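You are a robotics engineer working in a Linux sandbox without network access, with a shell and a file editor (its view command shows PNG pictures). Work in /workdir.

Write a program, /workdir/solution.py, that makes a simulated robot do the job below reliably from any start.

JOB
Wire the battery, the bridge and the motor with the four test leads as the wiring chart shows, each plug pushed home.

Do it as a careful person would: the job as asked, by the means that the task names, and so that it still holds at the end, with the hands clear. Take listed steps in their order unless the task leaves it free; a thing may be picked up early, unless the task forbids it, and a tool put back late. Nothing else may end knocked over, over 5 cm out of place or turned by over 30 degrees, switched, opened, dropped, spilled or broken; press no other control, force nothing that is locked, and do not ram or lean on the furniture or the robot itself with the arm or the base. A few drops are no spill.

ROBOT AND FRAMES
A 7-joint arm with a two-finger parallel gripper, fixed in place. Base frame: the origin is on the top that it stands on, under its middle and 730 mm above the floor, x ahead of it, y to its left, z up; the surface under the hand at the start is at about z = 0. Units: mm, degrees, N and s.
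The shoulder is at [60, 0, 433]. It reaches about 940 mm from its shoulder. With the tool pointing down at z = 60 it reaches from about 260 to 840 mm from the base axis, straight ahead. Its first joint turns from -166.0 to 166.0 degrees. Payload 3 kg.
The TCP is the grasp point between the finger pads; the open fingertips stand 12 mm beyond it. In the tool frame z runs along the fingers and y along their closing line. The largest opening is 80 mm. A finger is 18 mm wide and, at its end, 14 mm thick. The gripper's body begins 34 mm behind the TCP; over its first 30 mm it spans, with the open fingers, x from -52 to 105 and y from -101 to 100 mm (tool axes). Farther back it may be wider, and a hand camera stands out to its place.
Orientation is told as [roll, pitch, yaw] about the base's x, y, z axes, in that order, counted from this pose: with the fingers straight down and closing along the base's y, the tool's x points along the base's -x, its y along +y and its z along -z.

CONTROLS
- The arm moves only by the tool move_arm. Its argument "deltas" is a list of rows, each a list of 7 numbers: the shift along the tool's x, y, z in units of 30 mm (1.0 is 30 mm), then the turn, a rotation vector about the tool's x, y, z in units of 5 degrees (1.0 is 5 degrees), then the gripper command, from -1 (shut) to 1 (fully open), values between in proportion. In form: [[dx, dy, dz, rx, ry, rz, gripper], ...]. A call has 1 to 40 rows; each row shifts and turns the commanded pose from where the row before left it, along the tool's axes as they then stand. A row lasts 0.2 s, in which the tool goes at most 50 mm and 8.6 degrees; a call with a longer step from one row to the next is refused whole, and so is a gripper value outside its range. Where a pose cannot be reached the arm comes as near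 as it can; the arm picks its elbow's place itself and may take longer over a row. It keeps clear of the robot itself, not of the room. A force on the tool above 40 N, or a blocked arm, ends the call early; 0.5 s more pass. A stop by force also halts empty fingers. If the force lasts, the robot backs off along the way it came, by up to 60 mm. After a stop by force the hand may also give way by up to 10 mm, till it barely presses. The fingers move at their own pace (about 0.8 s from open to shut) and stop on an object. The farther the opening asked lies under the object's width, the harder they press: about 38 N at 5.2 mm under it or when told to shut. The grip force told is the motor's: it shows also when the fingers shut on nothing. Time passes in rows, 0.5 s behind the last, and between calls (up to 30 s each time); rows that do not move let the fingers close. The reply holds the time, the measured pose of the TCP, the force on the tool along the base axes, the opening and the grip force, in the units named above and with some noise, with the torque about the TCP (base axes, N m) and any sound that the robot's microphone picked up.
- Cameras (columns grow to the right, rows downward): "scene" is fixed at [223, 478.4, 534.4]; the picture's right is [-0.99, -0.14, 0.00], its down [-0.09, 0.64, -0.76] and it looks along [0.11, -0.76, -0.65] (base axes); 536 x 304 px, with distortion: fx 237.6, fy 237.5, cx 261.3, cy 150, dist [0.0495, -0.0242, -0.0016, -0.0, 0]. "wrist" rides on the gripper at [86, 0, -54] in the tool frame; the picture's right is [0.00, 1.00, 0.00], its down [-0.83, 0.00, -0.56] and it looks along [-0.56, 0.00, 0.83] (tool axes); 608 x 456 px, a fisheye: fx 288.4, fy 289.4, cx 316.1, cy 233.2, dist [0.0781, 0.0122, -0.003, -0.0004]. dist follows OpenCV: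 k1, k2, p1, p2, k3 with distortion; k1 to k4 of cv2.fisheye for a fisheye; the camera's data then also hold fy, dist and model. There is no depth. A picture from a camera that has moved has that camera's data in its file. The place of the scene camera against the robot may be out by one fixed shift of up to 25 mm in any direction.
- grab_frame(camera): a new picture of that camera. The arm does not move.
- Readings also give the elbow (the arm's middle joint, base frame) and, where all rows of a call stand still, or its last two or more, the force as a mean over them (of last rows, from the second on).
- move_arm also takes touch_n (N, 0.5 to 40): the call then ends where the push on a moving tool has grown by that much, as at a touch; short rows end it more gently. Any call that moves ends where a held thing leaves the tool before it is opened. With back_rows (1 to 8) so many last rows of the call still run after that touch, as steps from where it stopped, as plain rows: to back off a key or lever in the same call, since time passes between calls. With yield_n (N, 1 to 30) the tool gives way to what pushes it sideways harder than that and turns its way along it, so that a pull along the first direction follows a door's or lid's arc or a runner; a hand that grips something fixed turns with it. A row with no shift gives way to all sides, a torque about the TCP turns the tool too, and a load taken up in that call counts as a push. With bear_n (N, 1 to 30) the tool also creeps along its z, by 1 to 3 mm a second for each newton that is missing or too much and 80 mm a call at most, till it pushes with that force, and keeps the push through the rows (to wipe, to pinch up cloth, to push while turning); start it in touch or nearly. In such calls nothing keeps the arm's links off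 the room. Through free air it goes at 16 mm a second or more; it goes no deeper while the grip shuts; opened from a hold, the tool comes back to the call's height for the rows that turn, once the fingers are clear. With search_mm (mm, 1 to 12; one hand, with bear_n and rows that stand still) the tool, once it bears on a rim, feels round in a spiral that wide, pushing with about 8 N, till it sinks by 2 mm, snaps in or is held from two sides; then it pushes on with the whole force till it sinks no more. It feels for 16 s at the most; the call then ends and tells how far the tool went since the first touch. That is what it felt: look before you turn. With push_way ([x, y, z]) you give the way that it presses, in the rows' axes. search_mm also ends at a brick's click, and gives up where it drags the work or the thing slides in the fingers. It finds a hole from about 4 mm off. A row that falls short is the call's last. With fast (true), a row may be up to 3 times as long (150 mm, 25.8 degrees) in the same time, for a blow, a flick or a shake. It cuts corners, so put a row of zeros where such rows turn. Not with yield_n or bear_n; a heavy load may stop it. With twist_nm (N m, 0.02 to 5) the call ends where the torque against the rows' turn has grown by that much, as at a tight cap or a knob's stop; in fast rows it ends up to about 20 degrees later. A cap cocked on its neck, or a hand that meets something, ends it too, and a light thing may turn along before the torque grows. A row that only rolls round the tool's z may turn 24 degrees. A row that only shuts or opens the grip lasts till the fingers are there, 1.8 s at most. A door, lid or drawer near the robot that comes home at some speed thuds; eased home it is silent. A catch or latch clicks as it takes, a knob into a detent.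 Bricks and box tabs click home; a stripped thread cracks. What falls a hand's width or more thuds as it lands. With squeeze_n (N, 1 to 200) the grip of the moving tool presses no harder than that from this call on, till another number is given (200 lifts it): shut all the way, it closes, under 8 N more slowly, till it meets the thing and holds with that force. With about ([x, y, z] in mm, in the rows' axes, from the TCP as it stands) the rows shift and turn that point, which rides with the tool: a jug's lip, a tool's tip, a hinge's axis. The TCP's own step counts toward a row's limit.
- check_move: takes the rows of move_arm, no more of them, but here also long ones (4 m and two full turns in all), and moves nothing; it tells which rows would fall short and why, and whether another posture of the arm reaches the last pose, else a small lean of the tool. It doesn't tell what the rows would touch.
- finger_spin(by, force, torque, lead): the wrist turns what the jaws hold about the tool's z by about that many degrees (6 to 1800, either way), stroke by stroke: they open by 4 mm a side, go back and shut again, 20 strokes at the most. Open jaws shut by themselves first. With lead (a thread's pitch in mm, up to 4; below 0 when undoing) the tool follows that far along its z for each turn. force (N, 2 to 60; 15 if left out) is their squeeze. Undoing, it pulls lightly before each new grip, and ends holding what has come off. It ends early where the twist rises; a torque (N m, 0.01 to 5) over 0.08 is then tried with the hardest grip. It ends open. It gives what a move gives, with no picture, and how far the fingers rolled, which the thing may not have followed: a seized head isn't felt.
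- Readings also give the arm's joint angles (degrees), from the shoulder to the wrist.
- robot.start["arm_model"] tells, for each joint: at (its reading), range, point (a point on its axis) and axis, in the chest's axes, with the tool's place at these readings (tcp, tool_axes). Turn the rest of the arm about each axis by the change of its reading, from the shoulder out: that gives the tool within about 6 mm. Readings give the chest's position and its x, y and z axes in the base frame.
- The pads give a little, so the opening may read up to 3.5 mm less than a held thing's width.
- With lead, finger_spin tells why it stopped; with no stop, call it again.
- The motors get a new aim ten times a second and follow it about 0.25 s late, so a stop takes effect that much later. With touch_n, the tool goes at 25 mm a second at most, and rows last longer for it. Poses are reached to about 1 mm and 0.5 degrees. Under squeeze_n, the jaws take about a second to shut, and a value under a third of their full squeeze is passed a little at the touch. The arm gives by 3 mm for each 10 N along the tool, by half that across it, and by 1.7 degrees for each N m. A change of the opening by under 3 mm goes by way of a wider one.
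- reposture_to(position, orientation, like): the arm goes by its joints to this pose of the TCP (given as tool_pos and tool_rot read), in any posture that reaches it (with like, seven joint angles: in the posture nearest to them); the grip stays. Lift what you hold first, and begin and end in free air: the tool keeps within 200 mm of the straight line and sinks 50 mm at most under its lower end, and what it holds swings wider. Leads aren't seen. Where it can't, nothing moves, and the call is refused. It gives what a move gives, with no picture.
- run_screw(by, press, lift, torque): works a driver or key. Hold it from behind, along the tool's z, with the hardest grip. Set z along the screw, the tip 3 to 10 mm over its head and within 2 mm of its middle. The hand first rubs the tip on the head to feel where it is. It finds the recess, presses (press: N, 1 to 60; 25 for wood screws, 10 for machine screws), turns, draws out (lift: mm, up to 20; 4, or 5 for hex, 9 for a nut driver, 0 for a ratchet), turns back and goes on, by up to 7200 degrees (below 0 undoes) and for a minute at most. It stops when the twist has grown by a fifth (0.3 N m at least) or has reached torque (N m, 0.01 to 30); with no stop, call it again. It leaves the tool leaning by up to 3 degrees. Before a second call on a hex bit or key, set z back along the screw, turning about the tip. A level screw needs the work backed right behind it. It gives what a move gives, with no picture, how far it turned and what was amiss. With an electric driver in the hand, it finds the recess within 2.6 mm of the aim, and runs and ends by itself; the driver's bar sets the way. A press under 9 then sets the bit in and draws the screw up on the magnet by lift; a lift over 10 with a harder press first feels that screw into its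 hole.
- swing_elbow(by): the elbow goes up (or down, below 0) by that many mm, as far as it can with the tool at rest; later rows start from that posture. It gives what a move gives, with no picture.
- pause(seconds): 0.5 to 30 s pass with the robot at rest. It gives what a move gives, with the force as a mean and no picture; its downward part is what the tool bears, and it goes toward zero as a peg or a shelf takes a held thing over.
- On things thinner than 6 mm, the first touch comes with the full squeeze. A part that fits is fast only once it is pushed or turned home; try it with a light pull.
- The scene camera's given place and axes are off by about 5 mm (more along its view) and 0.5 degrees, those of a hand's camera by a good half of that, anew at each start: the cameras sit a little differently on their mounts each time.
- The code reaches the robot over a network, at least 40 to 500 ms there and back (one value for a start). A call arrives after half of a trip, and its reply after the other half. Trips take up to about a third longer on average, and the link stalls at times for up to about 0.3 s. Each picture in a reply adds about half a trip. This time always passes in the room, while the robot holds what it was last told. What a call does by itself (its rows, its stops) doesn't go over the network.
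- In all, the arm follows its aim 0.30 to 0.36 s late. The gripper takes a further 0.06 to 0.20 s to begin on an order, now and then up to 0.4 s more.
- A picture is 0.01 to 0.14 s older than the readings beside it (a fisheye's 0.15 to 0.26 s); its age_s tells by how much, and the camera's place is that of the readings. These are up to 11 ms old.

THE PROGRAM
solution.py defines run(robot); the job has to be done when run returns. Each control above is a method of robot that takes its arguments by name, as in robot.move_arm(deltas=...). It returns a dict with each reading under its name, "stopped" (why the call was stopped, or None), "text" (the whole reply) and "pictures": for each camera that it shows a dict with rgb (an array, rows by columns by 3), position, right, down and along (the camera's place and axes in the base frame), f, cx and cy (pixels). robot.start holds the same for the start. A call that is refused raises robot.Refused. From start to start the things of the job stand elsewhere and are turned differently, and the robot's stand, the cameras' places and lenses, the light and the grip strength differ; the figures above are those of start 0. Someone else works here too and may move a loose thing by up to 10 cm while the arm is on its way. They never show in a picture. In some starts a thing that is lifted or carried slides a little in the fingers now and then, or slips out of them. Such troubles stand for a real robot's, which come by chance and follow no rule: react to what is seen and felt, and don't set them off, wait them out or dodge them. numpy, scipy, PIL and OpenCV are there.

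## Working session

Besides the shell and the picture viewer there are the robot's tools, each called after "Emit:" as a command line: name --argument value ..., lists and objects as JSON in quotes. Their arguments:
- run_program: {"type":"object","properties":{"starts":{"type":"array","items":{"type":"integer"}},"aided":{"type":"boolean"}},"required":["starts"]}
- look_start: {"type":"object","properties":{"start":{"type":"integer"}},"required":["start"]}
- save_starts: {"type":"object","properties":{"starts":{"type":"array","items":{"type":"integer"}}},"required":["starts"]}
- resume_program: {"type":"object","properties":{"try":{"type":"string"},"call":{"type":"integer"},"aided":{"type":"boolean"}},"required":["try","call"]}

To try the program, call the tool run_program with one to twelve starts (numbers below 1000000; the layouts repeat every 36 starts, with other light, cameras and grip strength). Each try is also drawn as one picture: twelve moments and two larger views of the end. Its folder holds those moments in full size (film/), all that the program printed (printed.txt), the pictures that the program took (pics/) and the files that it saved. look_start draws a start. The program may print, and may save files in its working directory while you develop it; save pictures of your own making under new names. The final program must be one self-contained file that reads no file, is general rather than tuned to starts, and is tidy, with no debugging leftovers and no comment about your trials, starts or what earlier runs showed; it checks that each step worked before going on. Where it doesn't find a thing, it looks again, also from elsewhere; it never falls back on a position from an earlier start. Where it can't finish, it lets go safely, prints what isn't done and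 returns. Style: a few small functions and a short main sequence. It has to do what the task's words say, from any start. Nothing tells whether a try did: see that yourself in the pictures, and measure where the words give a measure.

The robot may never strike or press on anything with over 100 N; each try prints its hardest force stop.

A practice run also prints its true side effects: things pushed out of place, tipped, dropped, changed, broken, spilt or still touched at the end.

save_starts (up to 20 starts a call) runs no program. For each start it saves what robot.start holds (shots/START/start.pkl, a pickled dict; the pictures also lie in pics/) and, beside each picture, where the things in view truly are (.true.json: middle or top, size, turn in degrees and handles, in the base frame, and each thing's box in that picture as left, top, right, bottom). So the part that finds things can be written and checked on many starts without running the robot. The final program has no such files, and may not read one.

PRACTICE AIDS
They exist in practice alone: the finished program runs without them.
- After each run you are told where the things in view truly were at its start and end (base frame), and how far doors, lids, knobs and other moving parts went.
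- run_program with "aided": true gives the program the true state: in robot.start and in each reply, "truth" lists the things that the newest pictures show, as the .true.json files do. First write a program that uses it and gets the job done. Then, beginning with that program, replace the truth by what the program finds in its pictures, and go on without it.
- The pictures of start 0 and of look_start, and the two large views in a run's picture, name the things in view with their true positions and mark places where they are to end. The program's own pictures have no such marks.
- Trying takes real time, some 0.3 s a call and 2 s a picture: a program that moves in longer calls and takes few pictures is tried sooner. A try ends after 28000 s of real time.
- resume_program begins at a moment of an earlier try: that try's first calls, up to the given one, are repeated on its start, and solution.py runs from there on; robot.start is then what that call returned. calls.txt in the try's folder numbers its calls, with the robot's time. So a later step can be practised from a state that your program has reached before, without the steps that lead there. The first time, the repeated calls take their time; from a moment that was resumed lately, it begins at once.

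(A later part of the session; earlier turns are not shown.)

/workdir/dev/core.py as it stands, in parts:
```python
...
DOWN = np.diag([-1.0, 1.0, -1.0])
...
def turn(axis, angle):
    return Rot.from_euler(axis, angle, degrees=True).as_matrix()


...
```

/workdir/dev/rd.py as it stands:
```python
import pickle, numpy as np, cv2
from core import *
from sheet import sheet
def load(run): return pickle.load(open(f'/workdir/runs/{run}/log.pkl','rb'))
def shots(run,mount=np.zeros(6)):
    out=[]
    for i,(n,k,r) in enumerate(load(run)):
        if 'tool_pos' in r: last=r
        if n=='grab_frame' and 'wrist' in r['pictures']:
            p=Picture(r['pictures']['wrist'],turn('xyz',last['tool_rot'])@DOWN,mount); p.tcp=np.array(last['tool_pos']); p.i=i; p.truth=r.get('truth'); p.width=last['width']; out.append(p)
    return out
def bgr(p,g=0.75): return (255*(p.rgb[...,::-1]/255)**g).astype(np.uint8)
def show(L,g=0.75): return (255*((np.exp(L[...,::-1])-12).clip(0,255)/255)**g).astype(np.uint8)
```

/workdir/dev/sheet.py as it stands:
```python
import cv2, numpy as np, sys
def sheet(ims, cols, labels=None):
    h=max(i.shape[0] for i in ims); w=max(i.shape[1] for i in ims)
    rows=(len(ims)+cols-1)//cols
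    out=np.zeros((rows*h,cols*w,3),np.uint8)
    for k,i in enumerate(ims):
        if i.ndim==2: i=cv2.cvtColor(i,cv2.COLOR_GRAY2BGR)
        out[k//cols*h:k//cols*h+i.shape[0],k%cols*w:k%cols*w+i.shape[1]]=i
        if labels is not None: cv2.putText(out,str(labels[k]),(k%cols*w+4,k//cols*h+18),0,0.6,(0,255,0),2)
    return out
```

View /workdir/dev/a.png

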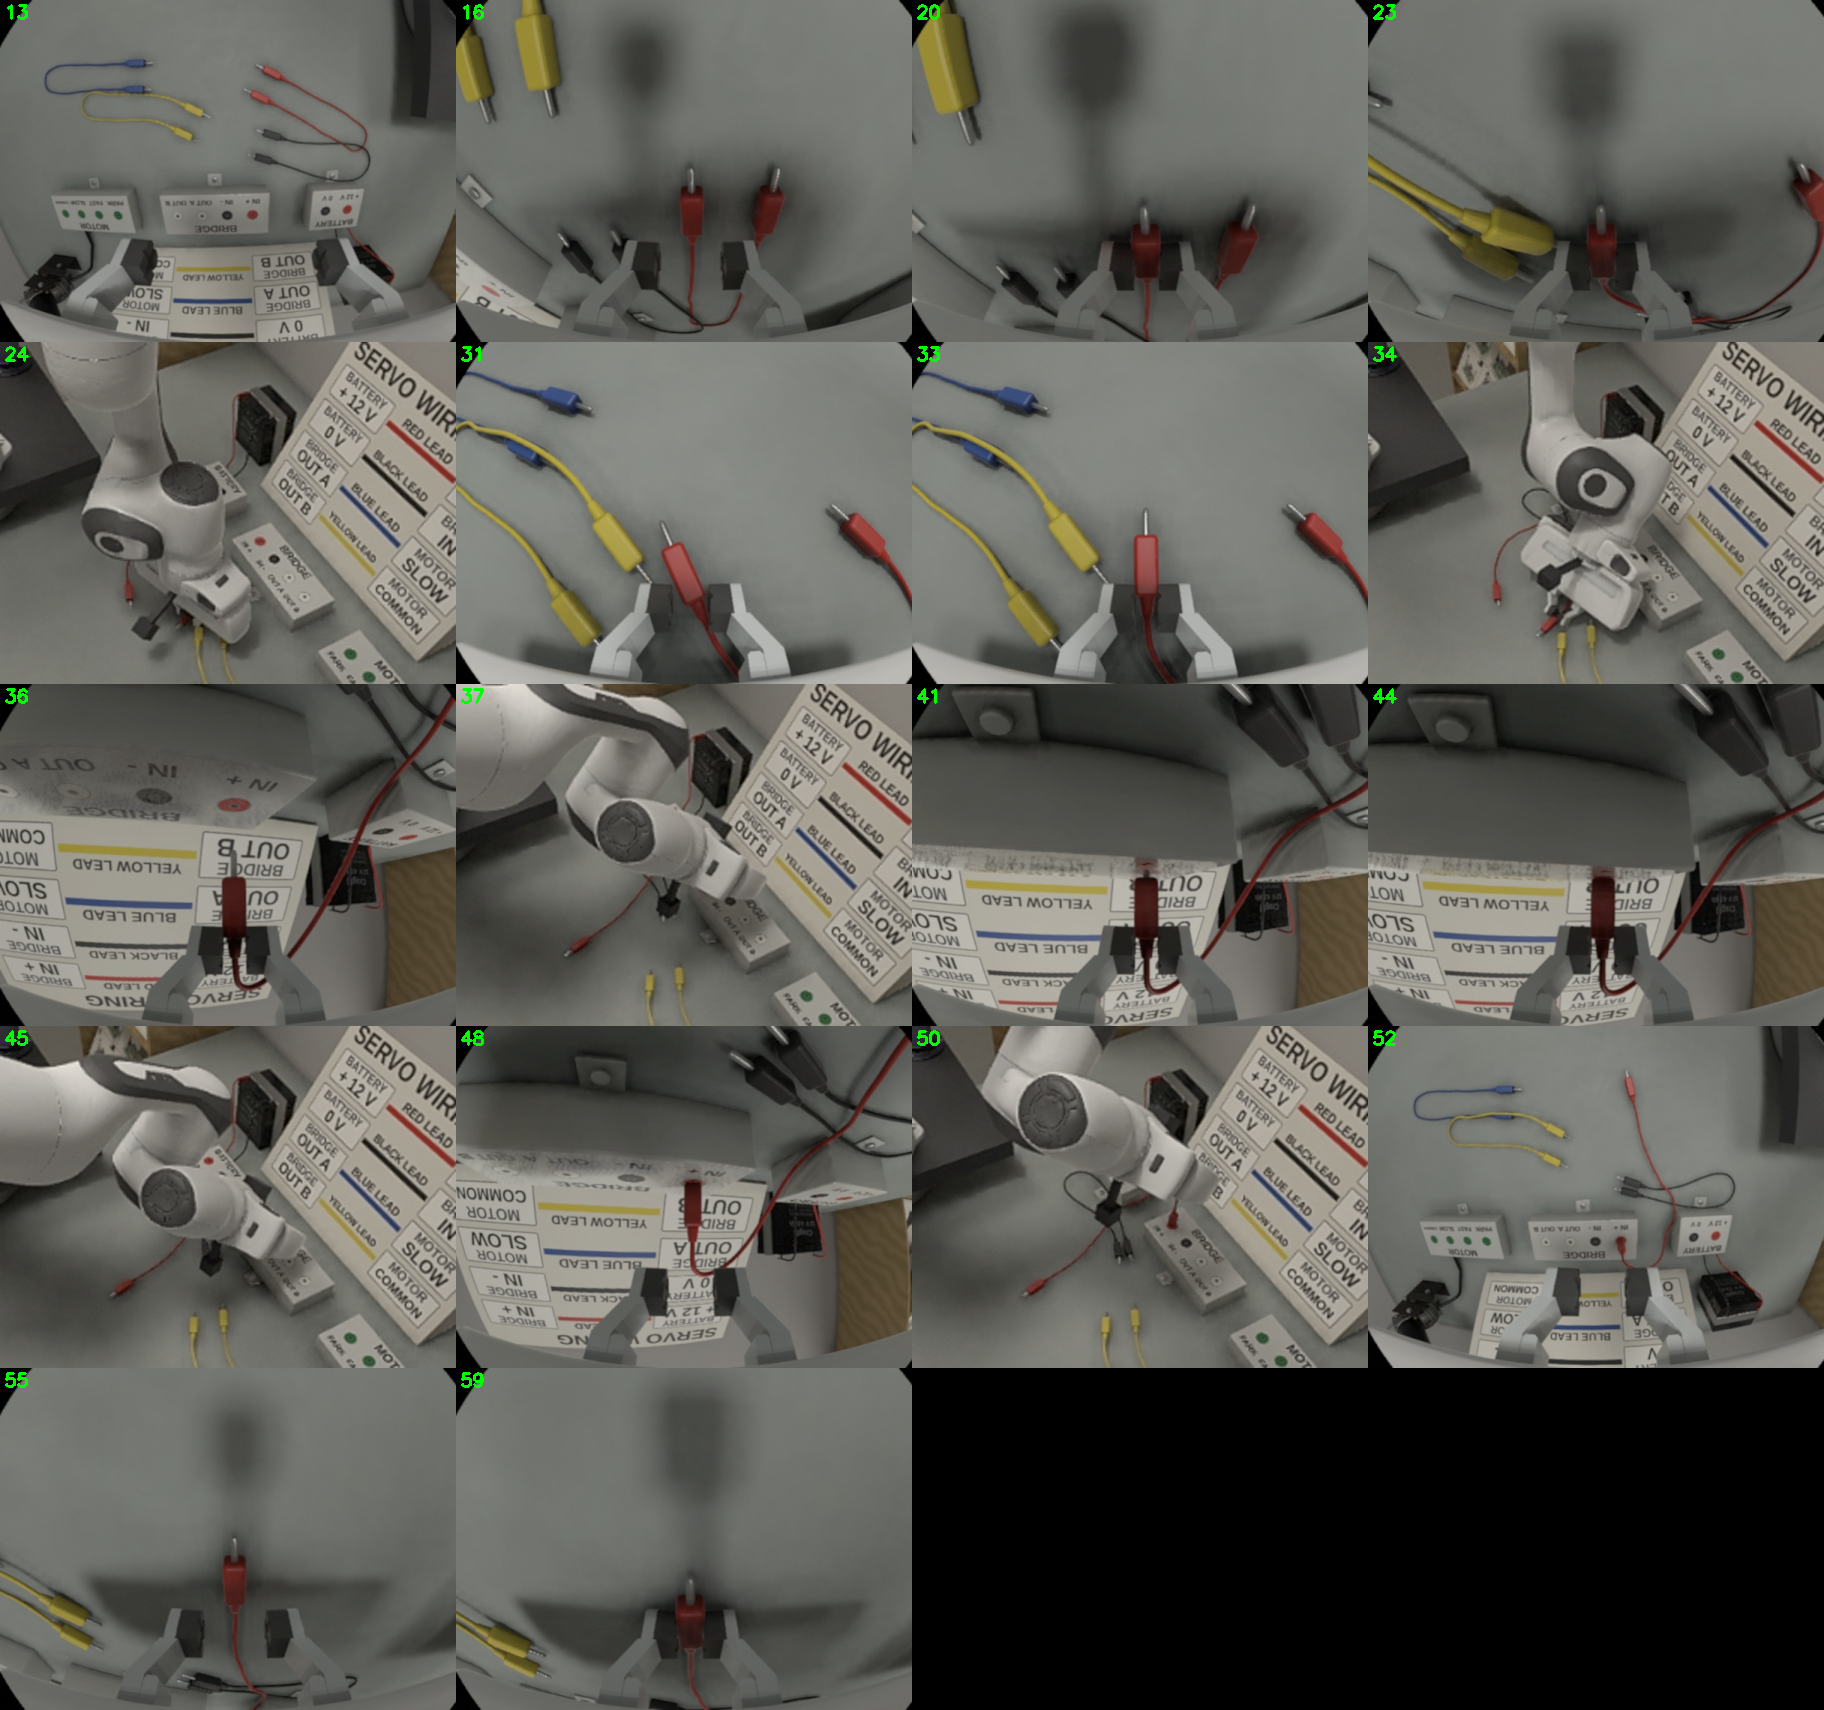

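```bash
cd /workdir/dev; sed -n '76,400p' ../runs/008_start6/trace.txt | grep -v "grab\|^\[" | cut -c1-170 | awk '{ if ($0 ~ /heard|force on|move[0-9][0-9]|touch|reach|mean/) print}' | sed 's/{.mean force.*}//' | head -44; python3 -c "
from rd import *
L=load('008_start6')
ims=[];lab=[]
for i,(n,k,r) in enumerate(L):
    if n=='grab_frame' and 61<i and 'wrist' in r['pictures']:
        c=list(r['pictures'].values())[0]['rgb'][...,::-1]
        ims.append(cv2.resize(c,(304,228),interpolation=cv2.INTER_AREA) if c.shape[0]>400 else cv2.resize(c[:200,150:417],(456,342),interpolation=cv2.INTER_CUBIC)); lab.append(i)
cv2.imwrite('a.png',(255*(sheet(ims,6,lab)/255)**.75).astype(np.uint8))
"
```

```text
64 84.1 move2  [316.7,239.9,14.2] [-0.3,-0.2,123.5] F[-0.5,0.7,0.3] w17.3/0 q[33,45,19,146,55,-16,-131]  
69 90.1 move2  [314.6,243.2,15.9] [0.3,45.0,123.8] F[0.5,-0.3,1.0] w11.3/35 q[127,72,-43,137,42,31,-75]  
72 95.4 move20  [226.4,375.1,114.6] [-0.4,-44.9,123.7] F[-0.9,0.2,-0.7] w11.3/35 q[80,26,-23,146,106,51,-164]  
77 99.4 move1  [227.0,375.3,81.9] [0.0,-45.3,123.7] F[-0.1,-0.6,0.2] w11.4/34 q[80,33,-22,143,109,54,-167] stopped in row 1: the force on the tool passed its limit at 41 
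80 102.0 move3 {'touch_n': 15} [226.5,376.6,76.7] [-0.3,-45.0,123.7] F[-0.7,4.7,3.1] w11.3/35 q[80,34,-22,143,110,54,-168]  
81 103.4 move3 {'touch_n': 15} [226.7,375.7,75.3] [-0.3,-45.1,123.7] F[-3.1,5.4,3.1] w11.3/34 q[80,35,-22,143,110,54,-168]  
82 104.8 move3 {'touch_n': 15} [227.1,375.7,73.7] [0.3,-45.1,122.9] F[-2.3,5.8,8.1] w11.3/35 q[79,35,-22,143,111,54,-168]  
83 106.2 move3 {'touch_n': 15} [227.8,374.0,70.5] [0.3,-45.4,123.6] F[-3.6,6.1,8.9] w11.3/35 q[79,36,-22,142,110,55,-168]  
84 107.7 move3 {'touch_n': 15} [227.5,374.4,68.0] [-0.1,-44.7,123.5] F[-1.6,3.1,10.6] w11.3/35 q[79,36,-22,142,111,54,-169]  {'heard': 'snap'}
85 109.0 move3 {'touch_n': 15} [227.6,374.4,68.0] [0.0,-44.8,123.5] F[-2.0,1.3,22.4] w11.3/35 q[79,36,-22,142,111,54,-169]  
88 111.8 move2  [227.6,374.4,67.9] [0.0,-44.8,123.5] F[0.0,-0.6,-0.4] w22.1/0 q[79,36,-21,142,111,54,-169]  
98 125.4 move2  [372.4,312.9,43.4] [-3.5,0.4,165.2] F[-1.9,-4.5,3.9] w32.0/0 q[41,38,2,142,-4,-3,-118] stopped in row 2: the force on the tool passed its limit at 42 N (t
99 126.5 move2  [373.5,314.1,41.7] [-4.9,0.9,165.1] F[-1.5,-3.6,4.7] w28.9/0 q[41,39,2,142,-5,-6,-118] stopped in row 2: the force on the tool passed its limit at 45 N (t
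100 127.9 move2  [373.9,316.1,42.7] [-4.7,0.9,165.2] F[-0.5,1.0,5.9] w0.0/24 q[41,39,2,142,-5,-5,-117]  
102 131.8 move13  [485.5,219.4,24.0] [0.8,0.9,108.0] F[-1.5,1.1,1.4] w0.1/0 q[34,43,-4,131,15,7,-92] stopped in row 13: the force on the tool passed its limit at 40 N (th
106 135.8 move2  [486.6,219.7,24.4] [0.9,0.8,108.2] F[0.0,-0.4,0.1] w17.0/0 q[34,43,-3,131,14,7,-92]  
107 136.9 move8  [486.6,223.1,24.3] [0.4,5.2,108.7] F[0.8,0.1,1.7] w20.9/0 q[42,44,-10,130,13,8,-87] stopped in row 3: the force on the tool passed its limit at 45 N (the
110 141.1 move1  [486.4,226.4,21.5] [0.8,45.1,108.9] F[0.0,1.3,3.4] w16.7/0 q[86,66,-41,118,4,35,-57] stopped in row 1: the force on the tool passed its limit at 49 N (th
113 143.4 move2  [484.7,225.5,21.5] [0.2,45.2,108.6] F[-1.0,-0.1,0.2] w11.9/0 q[86,65,-41,119,4,34,-57] stopped in row 1: the force on the tool passed its limit at 40 N (
116 148.7 move20  [438.3,369.5,115.1] [-0.3,-45.3,108.5] F[0.6,0.6,0.8] w0.0/27 q[6,39,31,127,73,26,-148]  
123 154.1 move3 {'touch_n': 15} [437.4,368.5,75.6] [0.3,-45.0,108.1] F[0.2,0.0,-0.1] w0.0/27 q[7,46,30,123,73,24,-151]  
124 155.5 move3 {'touch_n': 15} [436.6,368.6,73.6] [-0.2,-45.3,108.5] F[0.0,0.5,0.4] w0.0/28 q[6,46,30,123,74,24,-153]  
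125 156.9 move3 {'touch_n': 15} [436.7,368.6,70.3] [-0.1,-44.6,109.0] F[-0.7,-0.3,0.6] w0.0/28 q[7,46,30,123,73,24,-152]  
126 158.3 move3 {'touch_n': 15} [436.5,368.2,67.3] [0.4,-45.0,108.1] F[1.2,-0.1,-0.5] w0.0/27 q[7,47,30,123,74,24,-152]  
127 159.7 move3 {'touch_n': 15} [436.7,368.5,64.1] [-0.1,-45.3,108.5] F[-0.2,-0.3,0.2] w0.0/27 q[6,48,30,122,74,24,-154]  
128 161.1 move3 {'touch_n': 15} [436.8,367.2,60.8] [-0.1,-44.7,108.5] F[0.0,0.4,0.5] w0.0/27 q[7,48,30,122,74,23,-154]  
129 162.5 move3 {'touch_n': 15} [436.6,369.3,58.7] [-0.1,-44.8,108.5] F[-0.2,-0.4,0.2] w0.0/27 q[7,49,30,122,74,23,-154]  
132 164.6 move2  [436.7,369.2,58.6] [-0.1,-45.5,108.5] F[-0.1,-0.4,-0.2] w22.3/0 q[6,49,30,122,74,24,-154]  
142 177.7 move2  [371.1,313.1,42.3] [-4.6,0.8,164.5] F[0.1,-7.0,5.5] w30.9/0 q[41,39,2,142,-4,-5,-118] stopped in row 2: the force on the tool passed its limit at 63 N (t
143 178.9 move2  [371.9,313.4,42.2] [-4.5,0.8,165.0] F[-1.8,-4.7,6.6] w30.5/0 q[41,39,2,142,-4,-5,-118] stopped in row 2: the force on the tool passed its limit at 43 N (
144 180.4 move2  [371.9,315.3,42.4] [-4.3,0.8,165.0] F[-0.8,-0.5,5.0] w0.0/27 q[42,39,2,142,-4,-5,-118]  
146 183.5 move10  [358.2,240.4,20.1] [0.4,0.5,123.3] F[-0.2,0.1,-0.3] w0.0/27 q[40,41,2,147,11,-8,-93]  
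150 186.4 move2  [356.5,241.4,13.3] [0.2,-0.2,123.3] F[0.6,0.0,0.5] w17.1/0 q[38,42,3,147,11,-9,-93]  
157 194.5 move2  [356.8,242.6,15.5] [-0.1,45.0,123.3] F[-0.5,0.0,-0.3] w0.0/28 q[113,66,-41,136,21,24,-65]  
160 199.8 move20  [268.3,377.0,115.7] [-0.5,-45.3,124.0] F[-0.1,-0.1,0.8] w0.0/28 q[27,29,23,142,90,33,-164]  
168 206.2 move3 {'touch_n': 15} [269.2,375.4,76.3] [0.4,-45.0,123.4] F[0.0,0.1,0.4] w0.0/28 q[27,36,22,138,92,31,-169]  
169 207.6 move3 {'touch_n': 15} [269.6,374.2,73.6] [-0.3,-45.3,123.3] F[0.5,-1.1,-0.8] w0.0/27 q[29,36,21,138,94,32,-171]  
170 209.0 move3 {'touch_n': 15} [268.9,375.6,70.6] [0.0,-44.6,123.7] F[0.5,0.3,0.2] w0.0/27 q[29,37,20,137,94,32,-170]  
171 210.4 move3 {'touch_n': 15} [267.8,375.9,67.2] [0.3,-45.0,123.4] F[-0.1,0.7,-0.1] w0.0/28 q[29,38,20,137,94,32,-170]  
172 211.8 move3 {'touch_n': 15} [268.6,375.5,64.9] [-0.3,-45.3,123.4] F[0.4,-0.9,-0.5] w0.0/27 q[29,38,20,137,95,32,-172]  
173 213.2 move3 {'touch_n': 15} [268.7,375.5,61.1] [0.0,-44.6,123.7] F[0.4,-0.1,0.2] w0.0/27 q[29,39,20,136,94,31,-172]  
174 214.6 move3 {'touch_n': 15} [268.6,375.6,59.2] [0.3,-45.1,123.5] F[0.1,0.7,0.7] w0.0/27 q[29,39,20,136,94,32,-172]  
177 216.7 move2  [268.5,375.5,59.2] [0.3,-45.1,123.0] F[-0.3,-0.5,-0.2] w22.1/0 q[29,39,20,136,95,32,-172]  
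```

View /workdir/dev/a.png

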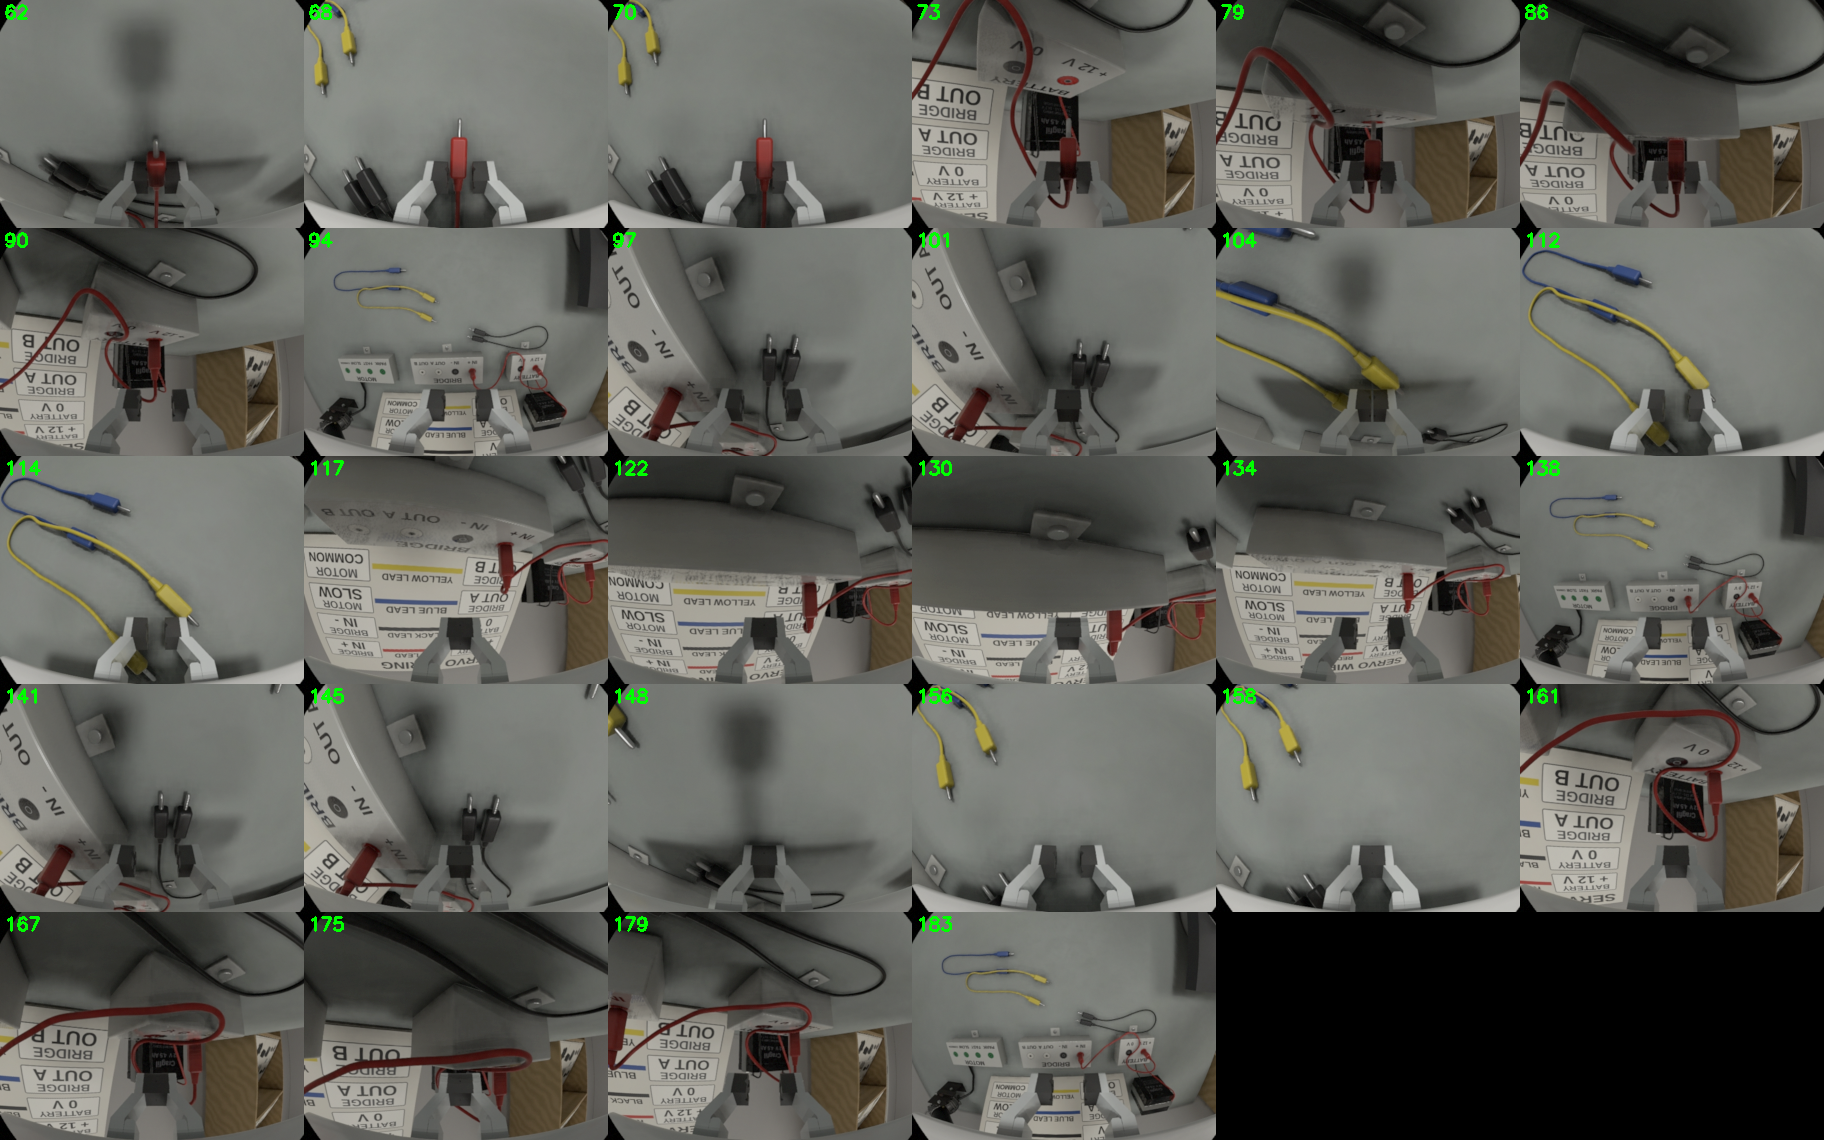

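```bash
cd /workdir/dev; python3 -c "
from rd import *
np.set_printoptions(precision=1,suppress=True)
L=load('008_start6'); p=None; E=[]
for i,(n,k,r) in enumerate(L[:95]):
    if n=='reposture_to': p=np.array(k['position']); R=turn('xyz',k['orientation'])@DOWN
    elif n=='move_arm' and p is not None:
        for d in k['deltas']:
            p=p+R@np.array(d[:3])*30; R=R@Rot.from_rotvec(np.array(d[3:6])*5,degrees=True).as_matrix()
    else: continue
    if r['stopped']: p=None; continue
    Rm=turn('xyz',r['tool_rot'])@DOWN
    if abs(r['wrist_force'][2])<2: E.append(f\"{i}{n[0]} {r['tool_pos']-p} {Rot.from_matrix(Rm@R.T).as_rotvec(degrees=True)}\")
print(' | '.join(E))
for i,(n,k,r) in enumerate(L):
    if 'heard' in r: print(i,r['heard'])
print([t for t in L[-1][2]['truth'] if t['name']=='red test plug'])
P={p.i:p for p in shots('008_start6')}
cv2.imwrite('a.png',sheet([cv2.resize(bgr(P[i])[190:370,220:400],None,fx=2.5,fy=2.5,interpolation=cv2.INTER_CUBIC) for i in (70,73,97,55)],4))
"
```

```text
2r [0.  0.2 0.3] [ 0.2 -0.   0.2] | 4r [ 0.5  0.  -0.2] [ 0.2  0.1 -0. ] | 6r [-0.4 -0.  -0.1] [ 0.   0.2 -0.1] | 8r [ 0.1 -0.2 -0.3] [-0.1 -0.2  0.2] | 10r [-0.5 -0.   0.3] [ 0.1 -0.1 -0.2] | 12r [ 0.1 -0.5 -0.4] [ 0.2  0.1 -0.1] | 14r [ 0.3 -0.1 -0.1] [-0.3 -0.1  0.3] | 15m [-0.1  0.6 -0.8] [-0.   0.1 -0. ] | 17m [ 0.9 -0.6 -0.6] [ 0.  -0.   0.1] | 18m [ 0.4  0.  -0.7] [ 0.  -0.1  0.3] | 19m [ 0.5  0.  -0.8] [ 0.  -0.1 -0.2] | 25m [-2.2  1.5  2.1] [ 0.5 -0.4  0.4] | 26m [ 0.4 -0.  -0.1] [-0.1  0.2 -0.1] | 27m [-0.5 -0.9 -0.5] [ 0.  -0.  -0.2] | 28m [-0.7 -0.4  0.3] [ 0.2 -0.2 -0.3] | 29m [-0.  -0.2 -0.2] [-0.2 -0.2  0.2] | 30m [ 0.2 -0.3  0.1] [-0.2  0.3  0.1] | 32m [ 0.2 -0.5  0.2] [0.2 0.  0.2] | 35m [-0.3 -0.1  0.5] [0.  0.2 0.2] | 46m [-0.7  1.2  6.4] [0.6 0.  0.4] |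 47m [ 0.2  1.  -0.3] [ 0.2 -0.1 -0.1] | 49m [-1.   0.1 -0.8] [ 0.1  0.1 -0.3] | 51r [0.  0.1 0. ] [-0.  -0.1 -0.1] | 53r [ 0.3 -0.3 -0.1] [-0.   0.1 -0.2] | 54m [ 0.1 -0.1 -0.6] [ 0.  -0.1  0.2] | 56m [-0.6 -0.1 -0.2] [ 0.  -0.1  0.1] | 57m [-0.1 -0.9 -0.4] [ 0.  0. -0.] | 58m [ 0.1 -0.9 -0.3] [ 0.  0. -0.] | 60m [-1.   0.6 -1.4] [-0.1  0.  -0. ] | 61m [ 0.3 -0.7 -0.5] [-0.3  0.1  0.1] | 64m [ 0.2 -0.9 -0.7] [ 0.2 -0.1 -0. ] | 65m [-0.1  0.2  0.7] [-0.   0.1 -0.1] | 66m [-0.1  0.1  0.3] [ 0.1  0.  -0.1] | 67m [0.1 0.2 0. ] [ 0.4 -0.  -0.2] | 69m [0.2 0.3 0.2] [-0.   0.2 -0.1] | 72m [-0.   0.4  0.3] [ 0.1 -0.1 -0.1] | 93r [ 0.1 -0.5  0. ] [ 0.   0.1 -0. ]
42 snap
84 snap
[{'name': 'red test plug', 'centre': [222.0, 383.0, 53.0], 'size': [12.0, 12.0, 54.0], 'yaw': -147.0, 'tilt': 0, 'foot_top_z': [26.0, 80.0]}, {'name': 'red test plug', 'centre': [390.0, 383.0, 53.0], 'size': [12.0, 12.0, 54.0], 'yaw': -164.0, 'tilt': 1, 'foot_top_z': [26.0, 80.0]}]
```

View /workdir/dev/a.png

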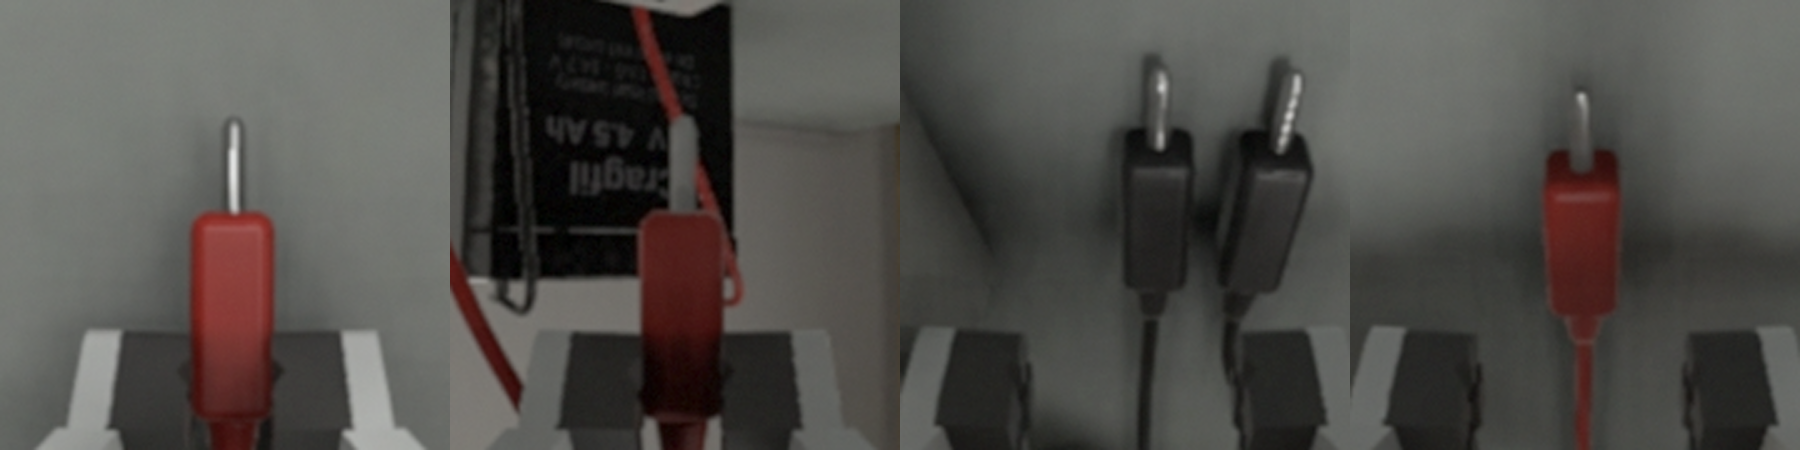

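```bash
cd /workdir; ls; ls dev runs; cat dev/core.py
```

```text
dev
pics
runs
shots
solution.py
start0
dev:
a.png
b.png
base.py
cam.py
core.py
e1.py
e2.py
kin.py
rd.py
s0.png
s1.png
s2.png
sheet.py
sock.py
t1.py
w0.png
w1.png
wrap.py

runs:
002_start1
004_start9
005_start14
006_start13
006_start2
006_start29
006_start35
006_start5
006_start7
007_start2
007_start7
007_start9
008_start6
import cv2
import numpy as np
from scipy import ndimage
from scipy.optimize import least_squares
from scipy.spatial.transform import Rotation as Rot

PITCH, TOP = 42.0, 40.0
UP = np.array([0.0, 0.0, 1.0])
DOWN = np.diag([-1.0, 1.0, -1.0])
LENS, SIGHT = np.array([86.0, 0.0, -54.0]), np.array([-0.56, 0.0, 0.83])


class Trouble(Exception):
    """A step did not work."""


def turn(axis, angle):
    return Rot.from_euler(axis, angle, degrees=True).as_matrix()


def facing(heading, lean=0.0):
    """Tool axes: the camera side points along heading, and a positive lean raises it."""
    return turn("z", heading + 180) @ DOWN @ turn("y", lean)


def way(heading):
    return np.array([np.cos(np.radians(heading)), np.sin(np.radians(heading)), 0.0])


def heading_of(v):
    return np.degrees(np.arctan2(v[1], v[0]))


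def wrap(angle):
    return (angle + 180) % 360 - 180


class Arm:
    def __init__(self, start):
        model, chest = start["arm_model"], np.array(start["chest axes"]).T
        self.zero, (self.low, self.high) = np.array(model["at"]), np.array(model["range"]).T
        self.points = np.array(model["point"]) @ chest.T + start["chest position"]
        self.axes = np.array(model["axis"]) @ chest.T
        self.tcp = chest @ model["tcp"] + start["chest position"]
        self.tool = chest @ np.array(model["tool_axes"]).T

    def forward(self, q):
        R, t, points, axes = np.eye(3)[None], np.zeros((1, 3)), [], []
        for j in range(7):
            points.append(np.broadcast_to(R @ self.points[j] + t, (len(q), 3)))
            R = R @ Rot.from_rotvec(np.outer(q[:, j] - self.zero[j], self.axes[j]), degrees=True).as_matrix()
            axes.append(R @ self.axes[j])
            t = points[j] - R @ self.points[j]
        return R @ self.tcp + t, R @ self.tool, np.stack(points, 1), np.stack(axes, 1)

    def solve(self, p, R, q, steps=20):
        for _ in range(steps):
            tcp, tool, points, axes = self.forward(q)
            miss = np.c_[(p - tcp) / 300, Rot.from_matrix(R @ tool.transpose(0, 2, 1)).as_rotvec()]
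            J = np.concatenate([np.cross(axes, tcp[:, None] - points) / 300, axes], 2)
            dq = (J @ np.linalg.solve(J.transpose(0, 2, 1) @ J + 1e-3 * np.eye(6), miss[..., None]))[..., 0]
            dq /= np.maximum(1, np.abs(dq).max(1, keepdims=True) / 0.5)
            q = np.clip(q + np.degrees(dq), self.low + 2, self.high - 2)
        return q, np.linalg.norm(miss, axis=1) < 0.003

    def strain(self, q):
        room = np.minimum(q - self.low, self.high - q)
        return (q[:, 2] / 45) ** 2 + (q[:, 4] / 120) ** 2 + (np.clip(1 - room / 30, 0, 1) ** 2).sum(1) * 3 + 50 * (q[:, 1] < -40)

    def posture(self, p, R):
        """The most relaxed joint angles for a pose, and their strain."""
        bearing = heading_of(p - self.points[0])
        seeds = np.array([[bearing - q3, 30, q3, 120, q5, 30, q7] for q3 in (-40, -20, 0, 20, 40) for q5 in (-70, 0, 70) for q7 in (-160, -50, 60)], float)
        q, good = self.solve(p, R, seeds)
        strain = np.where(good, self.strain(q), np.inf)
        return q[strain.argmin()], strain.min()


class Hand:
    def __init__(self, robot):
        self.robot, self.arm = robot, Arm(robot.start)
        self.opening, self.mount = 80.0, np.zeros(6)
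        self.read(robot.start)

    def read(self, reply):
        self.reply, self.q = reply, np.array(reply["joint angles"])
        self.p, self.R = np.array(reply["tool_pos"], float), turn("xyz", reply["tool_rot"]) @ DOWN
        return reply

    def rows(self, path, step=25.0):
        rows, p, R = [], self.p, self.R
        for p1, R1 in path:
            spin = Rot.from_matrix(R.T @ R1).as_rotvec(degrees=True)
            n = int(np.ceil(max(np.linalg.norm(p1 - p) / step, np.linalg.norm(spin) / 6, 1)))
            for _ in range(n):
                rows.append([*(R.T @ (p1 - p) / n / 30), *(spin / n / 5), self.opening / 40 - 1])
                R = R @ Rot.from_rotvec(spin / n, degrees=True).as_matrix()
            p = p1
        return np.array(rows).tolist()

    def move(self, *path, step=25.0, **options):
        rows = self.rows(path, step)
        for i in range(0, len(rows), 40):
            if self.read(self.robot.move_arm(deltas=rows[i:i + 40], **options))["stopped"]:
                return False
        return True

    def reposture(self, p, R, q=None):
        q = self.arm.posture(p, R)[0] if q is None else q
        angles = Rot.from_matrix(R @ DOWN).as_euler("xyz", degrees=True)
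        return self.read(self.robot.reposture_to(position=p.tolist(), orientation=angles.tolist(), like=q.tolist()))

    def look(self):
        return Picture(self.robot.grab_frame(camera="wrist")["pictures"]["wrist"], self.R, self.mount)


class Picture:
    def __init__(self, data, tool=np.eye(3), mount=np.zeros(6)):
        self.data, self.tool, self.rgb = data, tool, data["rgb"].astype(np.float32)
        self.remount(mount)

    def remount(self, mount):
        data = self.data
        self.position = data["position"] + self.tool @ mount[:3]
        self.axes = Rot.from_rotvec(mount[3:], degrees=True).as_matrix() @ np.array([data["right"], data["down"], data["along"]])
        return self

    def project(self, points):
        data, v = self.data, (points - self.position) @ self.axes.T
        k, r = data["dist"], np.hypot(v[..., 0], v[..., 1]) + 1e-9
        t = np.minimum(np.arctan2(r, v[..., 2]), 1.2)
        if data["model"] == "fisheye":
            bent = t * np.polyval([k[3], k[2], k[1], k[0], 1], t * t)
        else:
            bent = np.tan(t) * np.polyval([k[1], k[0], 1], np.minimum(np.tan(t) ** 2, 2))
        return v[..., :2] * (bent / r)[..., None] * [data["f"], data["fy"]] + [data["cx"], data["cy"]]

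    def sample(self, points):
        """Log colours at a 2-D array of points in space."""
        uv = self.project(points).astype(np.float32)
        return np.log(cv2.remap(self.rgb, uv[..., 0], uv[..., 1], cv2.INTER_LINEAR) + 12)


def patch(centre, half, step):
    x, y = np.meshgrid(*[np.arange(-half, half + step / 2, step)] * 2, indexing="ij")
    return centre + np.stack([x, y, 0 * x], -1)


def peaks(score, points, least, most=40):
    at = np.argwhere((score == ndimage.maximum_filter(score, 7)) & (score > least))
    return points[tuple(at[np.argsort(-score[tuple(at.T)])][:most].T)]


def find_motor(picture, step=2.5):
    """Score, middle and heading of the best row of four green sockets."""
    points = patch(np.array([100, 0, TOP]), 950, step)
    view = picture.sample(points)
    r, g, b = np.moveaxis(cv2.GaussianBlur(view, (0, 0), 4 / step) - cv2.GaussianBlur(view, (0, 0), 12 / step), -1, 0)
    green = np.minimum(np.minimum(g - r, 2 * (g - b)), -r)
    ways = np.array([way(h) * scale for h in np.arange(0, 360, 1.5) for scale in (0.94, 1, 1.06)])
    best = (0.0, None, None)
    for first in peaks(green, points, 0.03):
        row = first + ways[:, None] * np.arange(7)[:, None] * PITCH / 2
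        v = ndimage.map_coordinates(green, np.moveaxis((row - points[0, 0])[..., :2] / step, -1, 0), order=1)
        score = v[:, ::2].min(1) - v[:, 1::2].max(1).clip(0)
        k = score.argmax()
        if score[k] > best[0]:
            best = (score[k], row[k, 3], heading_of(ways[k] * np.sign(np.cross(ways[k], first)[2])))
    return best


def find_sockets(picture, motor, heading, step=1.5):
    """Rough places of the ten sockets, from the battery's +12 V to the motor's COMMON."""
    along = way(heading)
    points = patch(motor - 300 * along, 400, step)
    view = picture.sample(points)
    r, g, b = np.moveaxis(cv2.GaussianBlur(view, (0, 0), 4 / step) - cv2.GaussianBlur(view, (0, 0), 12 / step), -1, 0)
    dark = -(r + g + b) / 3 - 2 * np.abs(r - g)
    pairs = []
    for red in peaks(np.minimum(r - g, -b), points, 0.04):
        x, y, _ = turn("z", -heading) @ (red - motor)
        v = ndimage.map_coordinates(dark, ((red + np.outer([0.5, 1, 1.5], along * PITCH) - points[0, 0])[:, :2] / step).T, order=1)
        if abs(y) < 30 and x < -150 and v[1] - max(v[0], v[2], 0) > 0.03:
            pairs.append((x, red))
    if len(pairs) != 2:
        return None
    (_, battery), (_, bridge) = sorted(pairs, key=lambda pair: pair[0])
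    return np.array([first + along * PITCH * k for first, n in ((battery, 2), (bridge, 4), (motor - 1.5 * PITCH * along, 4)) for k in range(n)])


def spot_socket(picture, guess, white, reach, step=0.4):
    """The pixel of a socket's middle: its coloured collar, or the dark hole of a white one."""
    points = patch(guess, reach + 13, step)
    grey = picture.sample(points).mean(-1)
    radius, soft = (2.2, 1.2) if white else (8.5, 1.2)
    offsets = patch(np.zeros(3), 12, step)
    r = np.linalg.norm(offsets, axis=-1) + 1e-9
    edge = (r - radius) * np.exp(-((r - radius) / soft) ** 2 / 2) / np.maximum(r, 1)
    sector = (np.arctan2(offsets[..., 1], offsets[..., 0]) // (np.pi / 3)).astype(int)
    parts = []
    for k in range(-3, 3):
        outer, inner = (edge * (sector == k)).clip(0), (-edge * (sector == k)).clip(0)
        parts.append(cv2.filter2D(grey, -1, (outer / outer.sum() - inner / inner.sum()).astype(np.float32)))
    score = np.where(np.abs(points - guess).max(-1) <= reach, np.mean(parts, 0), 0)
    i, j = np.unravel_index(score.argmax(), score.shape)
    if np.min(parts, 0)[i, j] < max(0.03, 0.45 * score[i, j]) or score[i - 1:i + 2, j - 1:j + 2].min() == 0:
        return None
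    shift = [(a - c) / (2 * (a - 2 * b + c)) for a, b, c in (score[i - 1:i + 2, j], score[i, j - 1:j + 2])]
    return picture.project(points[i, j] + step * np.array([*shift, 0]))


def calibrate(pictures, sockets):
    """Fit the sockets' places and the hand camera's mounting to all pictures at once."""
    x = np.r_[np.zeros(6), sockets[:, :2].ravel(), TOP, TOP]
    white = np.isin(np.arange(10), (4, 5))

    def places(x):
        return np.c_[x[6:26].reshape(10, 2), np.where(white, x[27], x[26])]

    def misses(x):
        fitted = np.array([picture.remount(x[:6]).project(places(x)) for picture in pictures])
        gaps = np.linalg.norm(np.diff(places(x)[:, :2], axis=0), axis=1)[[0, 2, 3, 4, 6, 7, 8]]
        return np.r_[np.concatenate([(fitted[n, k] - uv) / 0.3 for n, k, uv in seen]), x[:3] / 4, x[3:6] / 0.4, (gaps - PITCH) / 0.2, (x[26:] - TOP) / 5]

    for reach in (12, 3):
        seen = [(n, k, spot_socket(picture.remount(x[:6]), place, white[k], reach))
                for n, picture in enumerate(pictures) for k, place in enumerate(places(x))
                if np.linalg.norm(place - picture.position) < (330 if white[k] else 420)]
        seen = [sight for sight in seen if sight[2] is not None]
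        fit = least_squares(misses, x, loss="cauchy", f_scale=2)
        x = fit.x
    return x[:6], places(x), fit, seen
```

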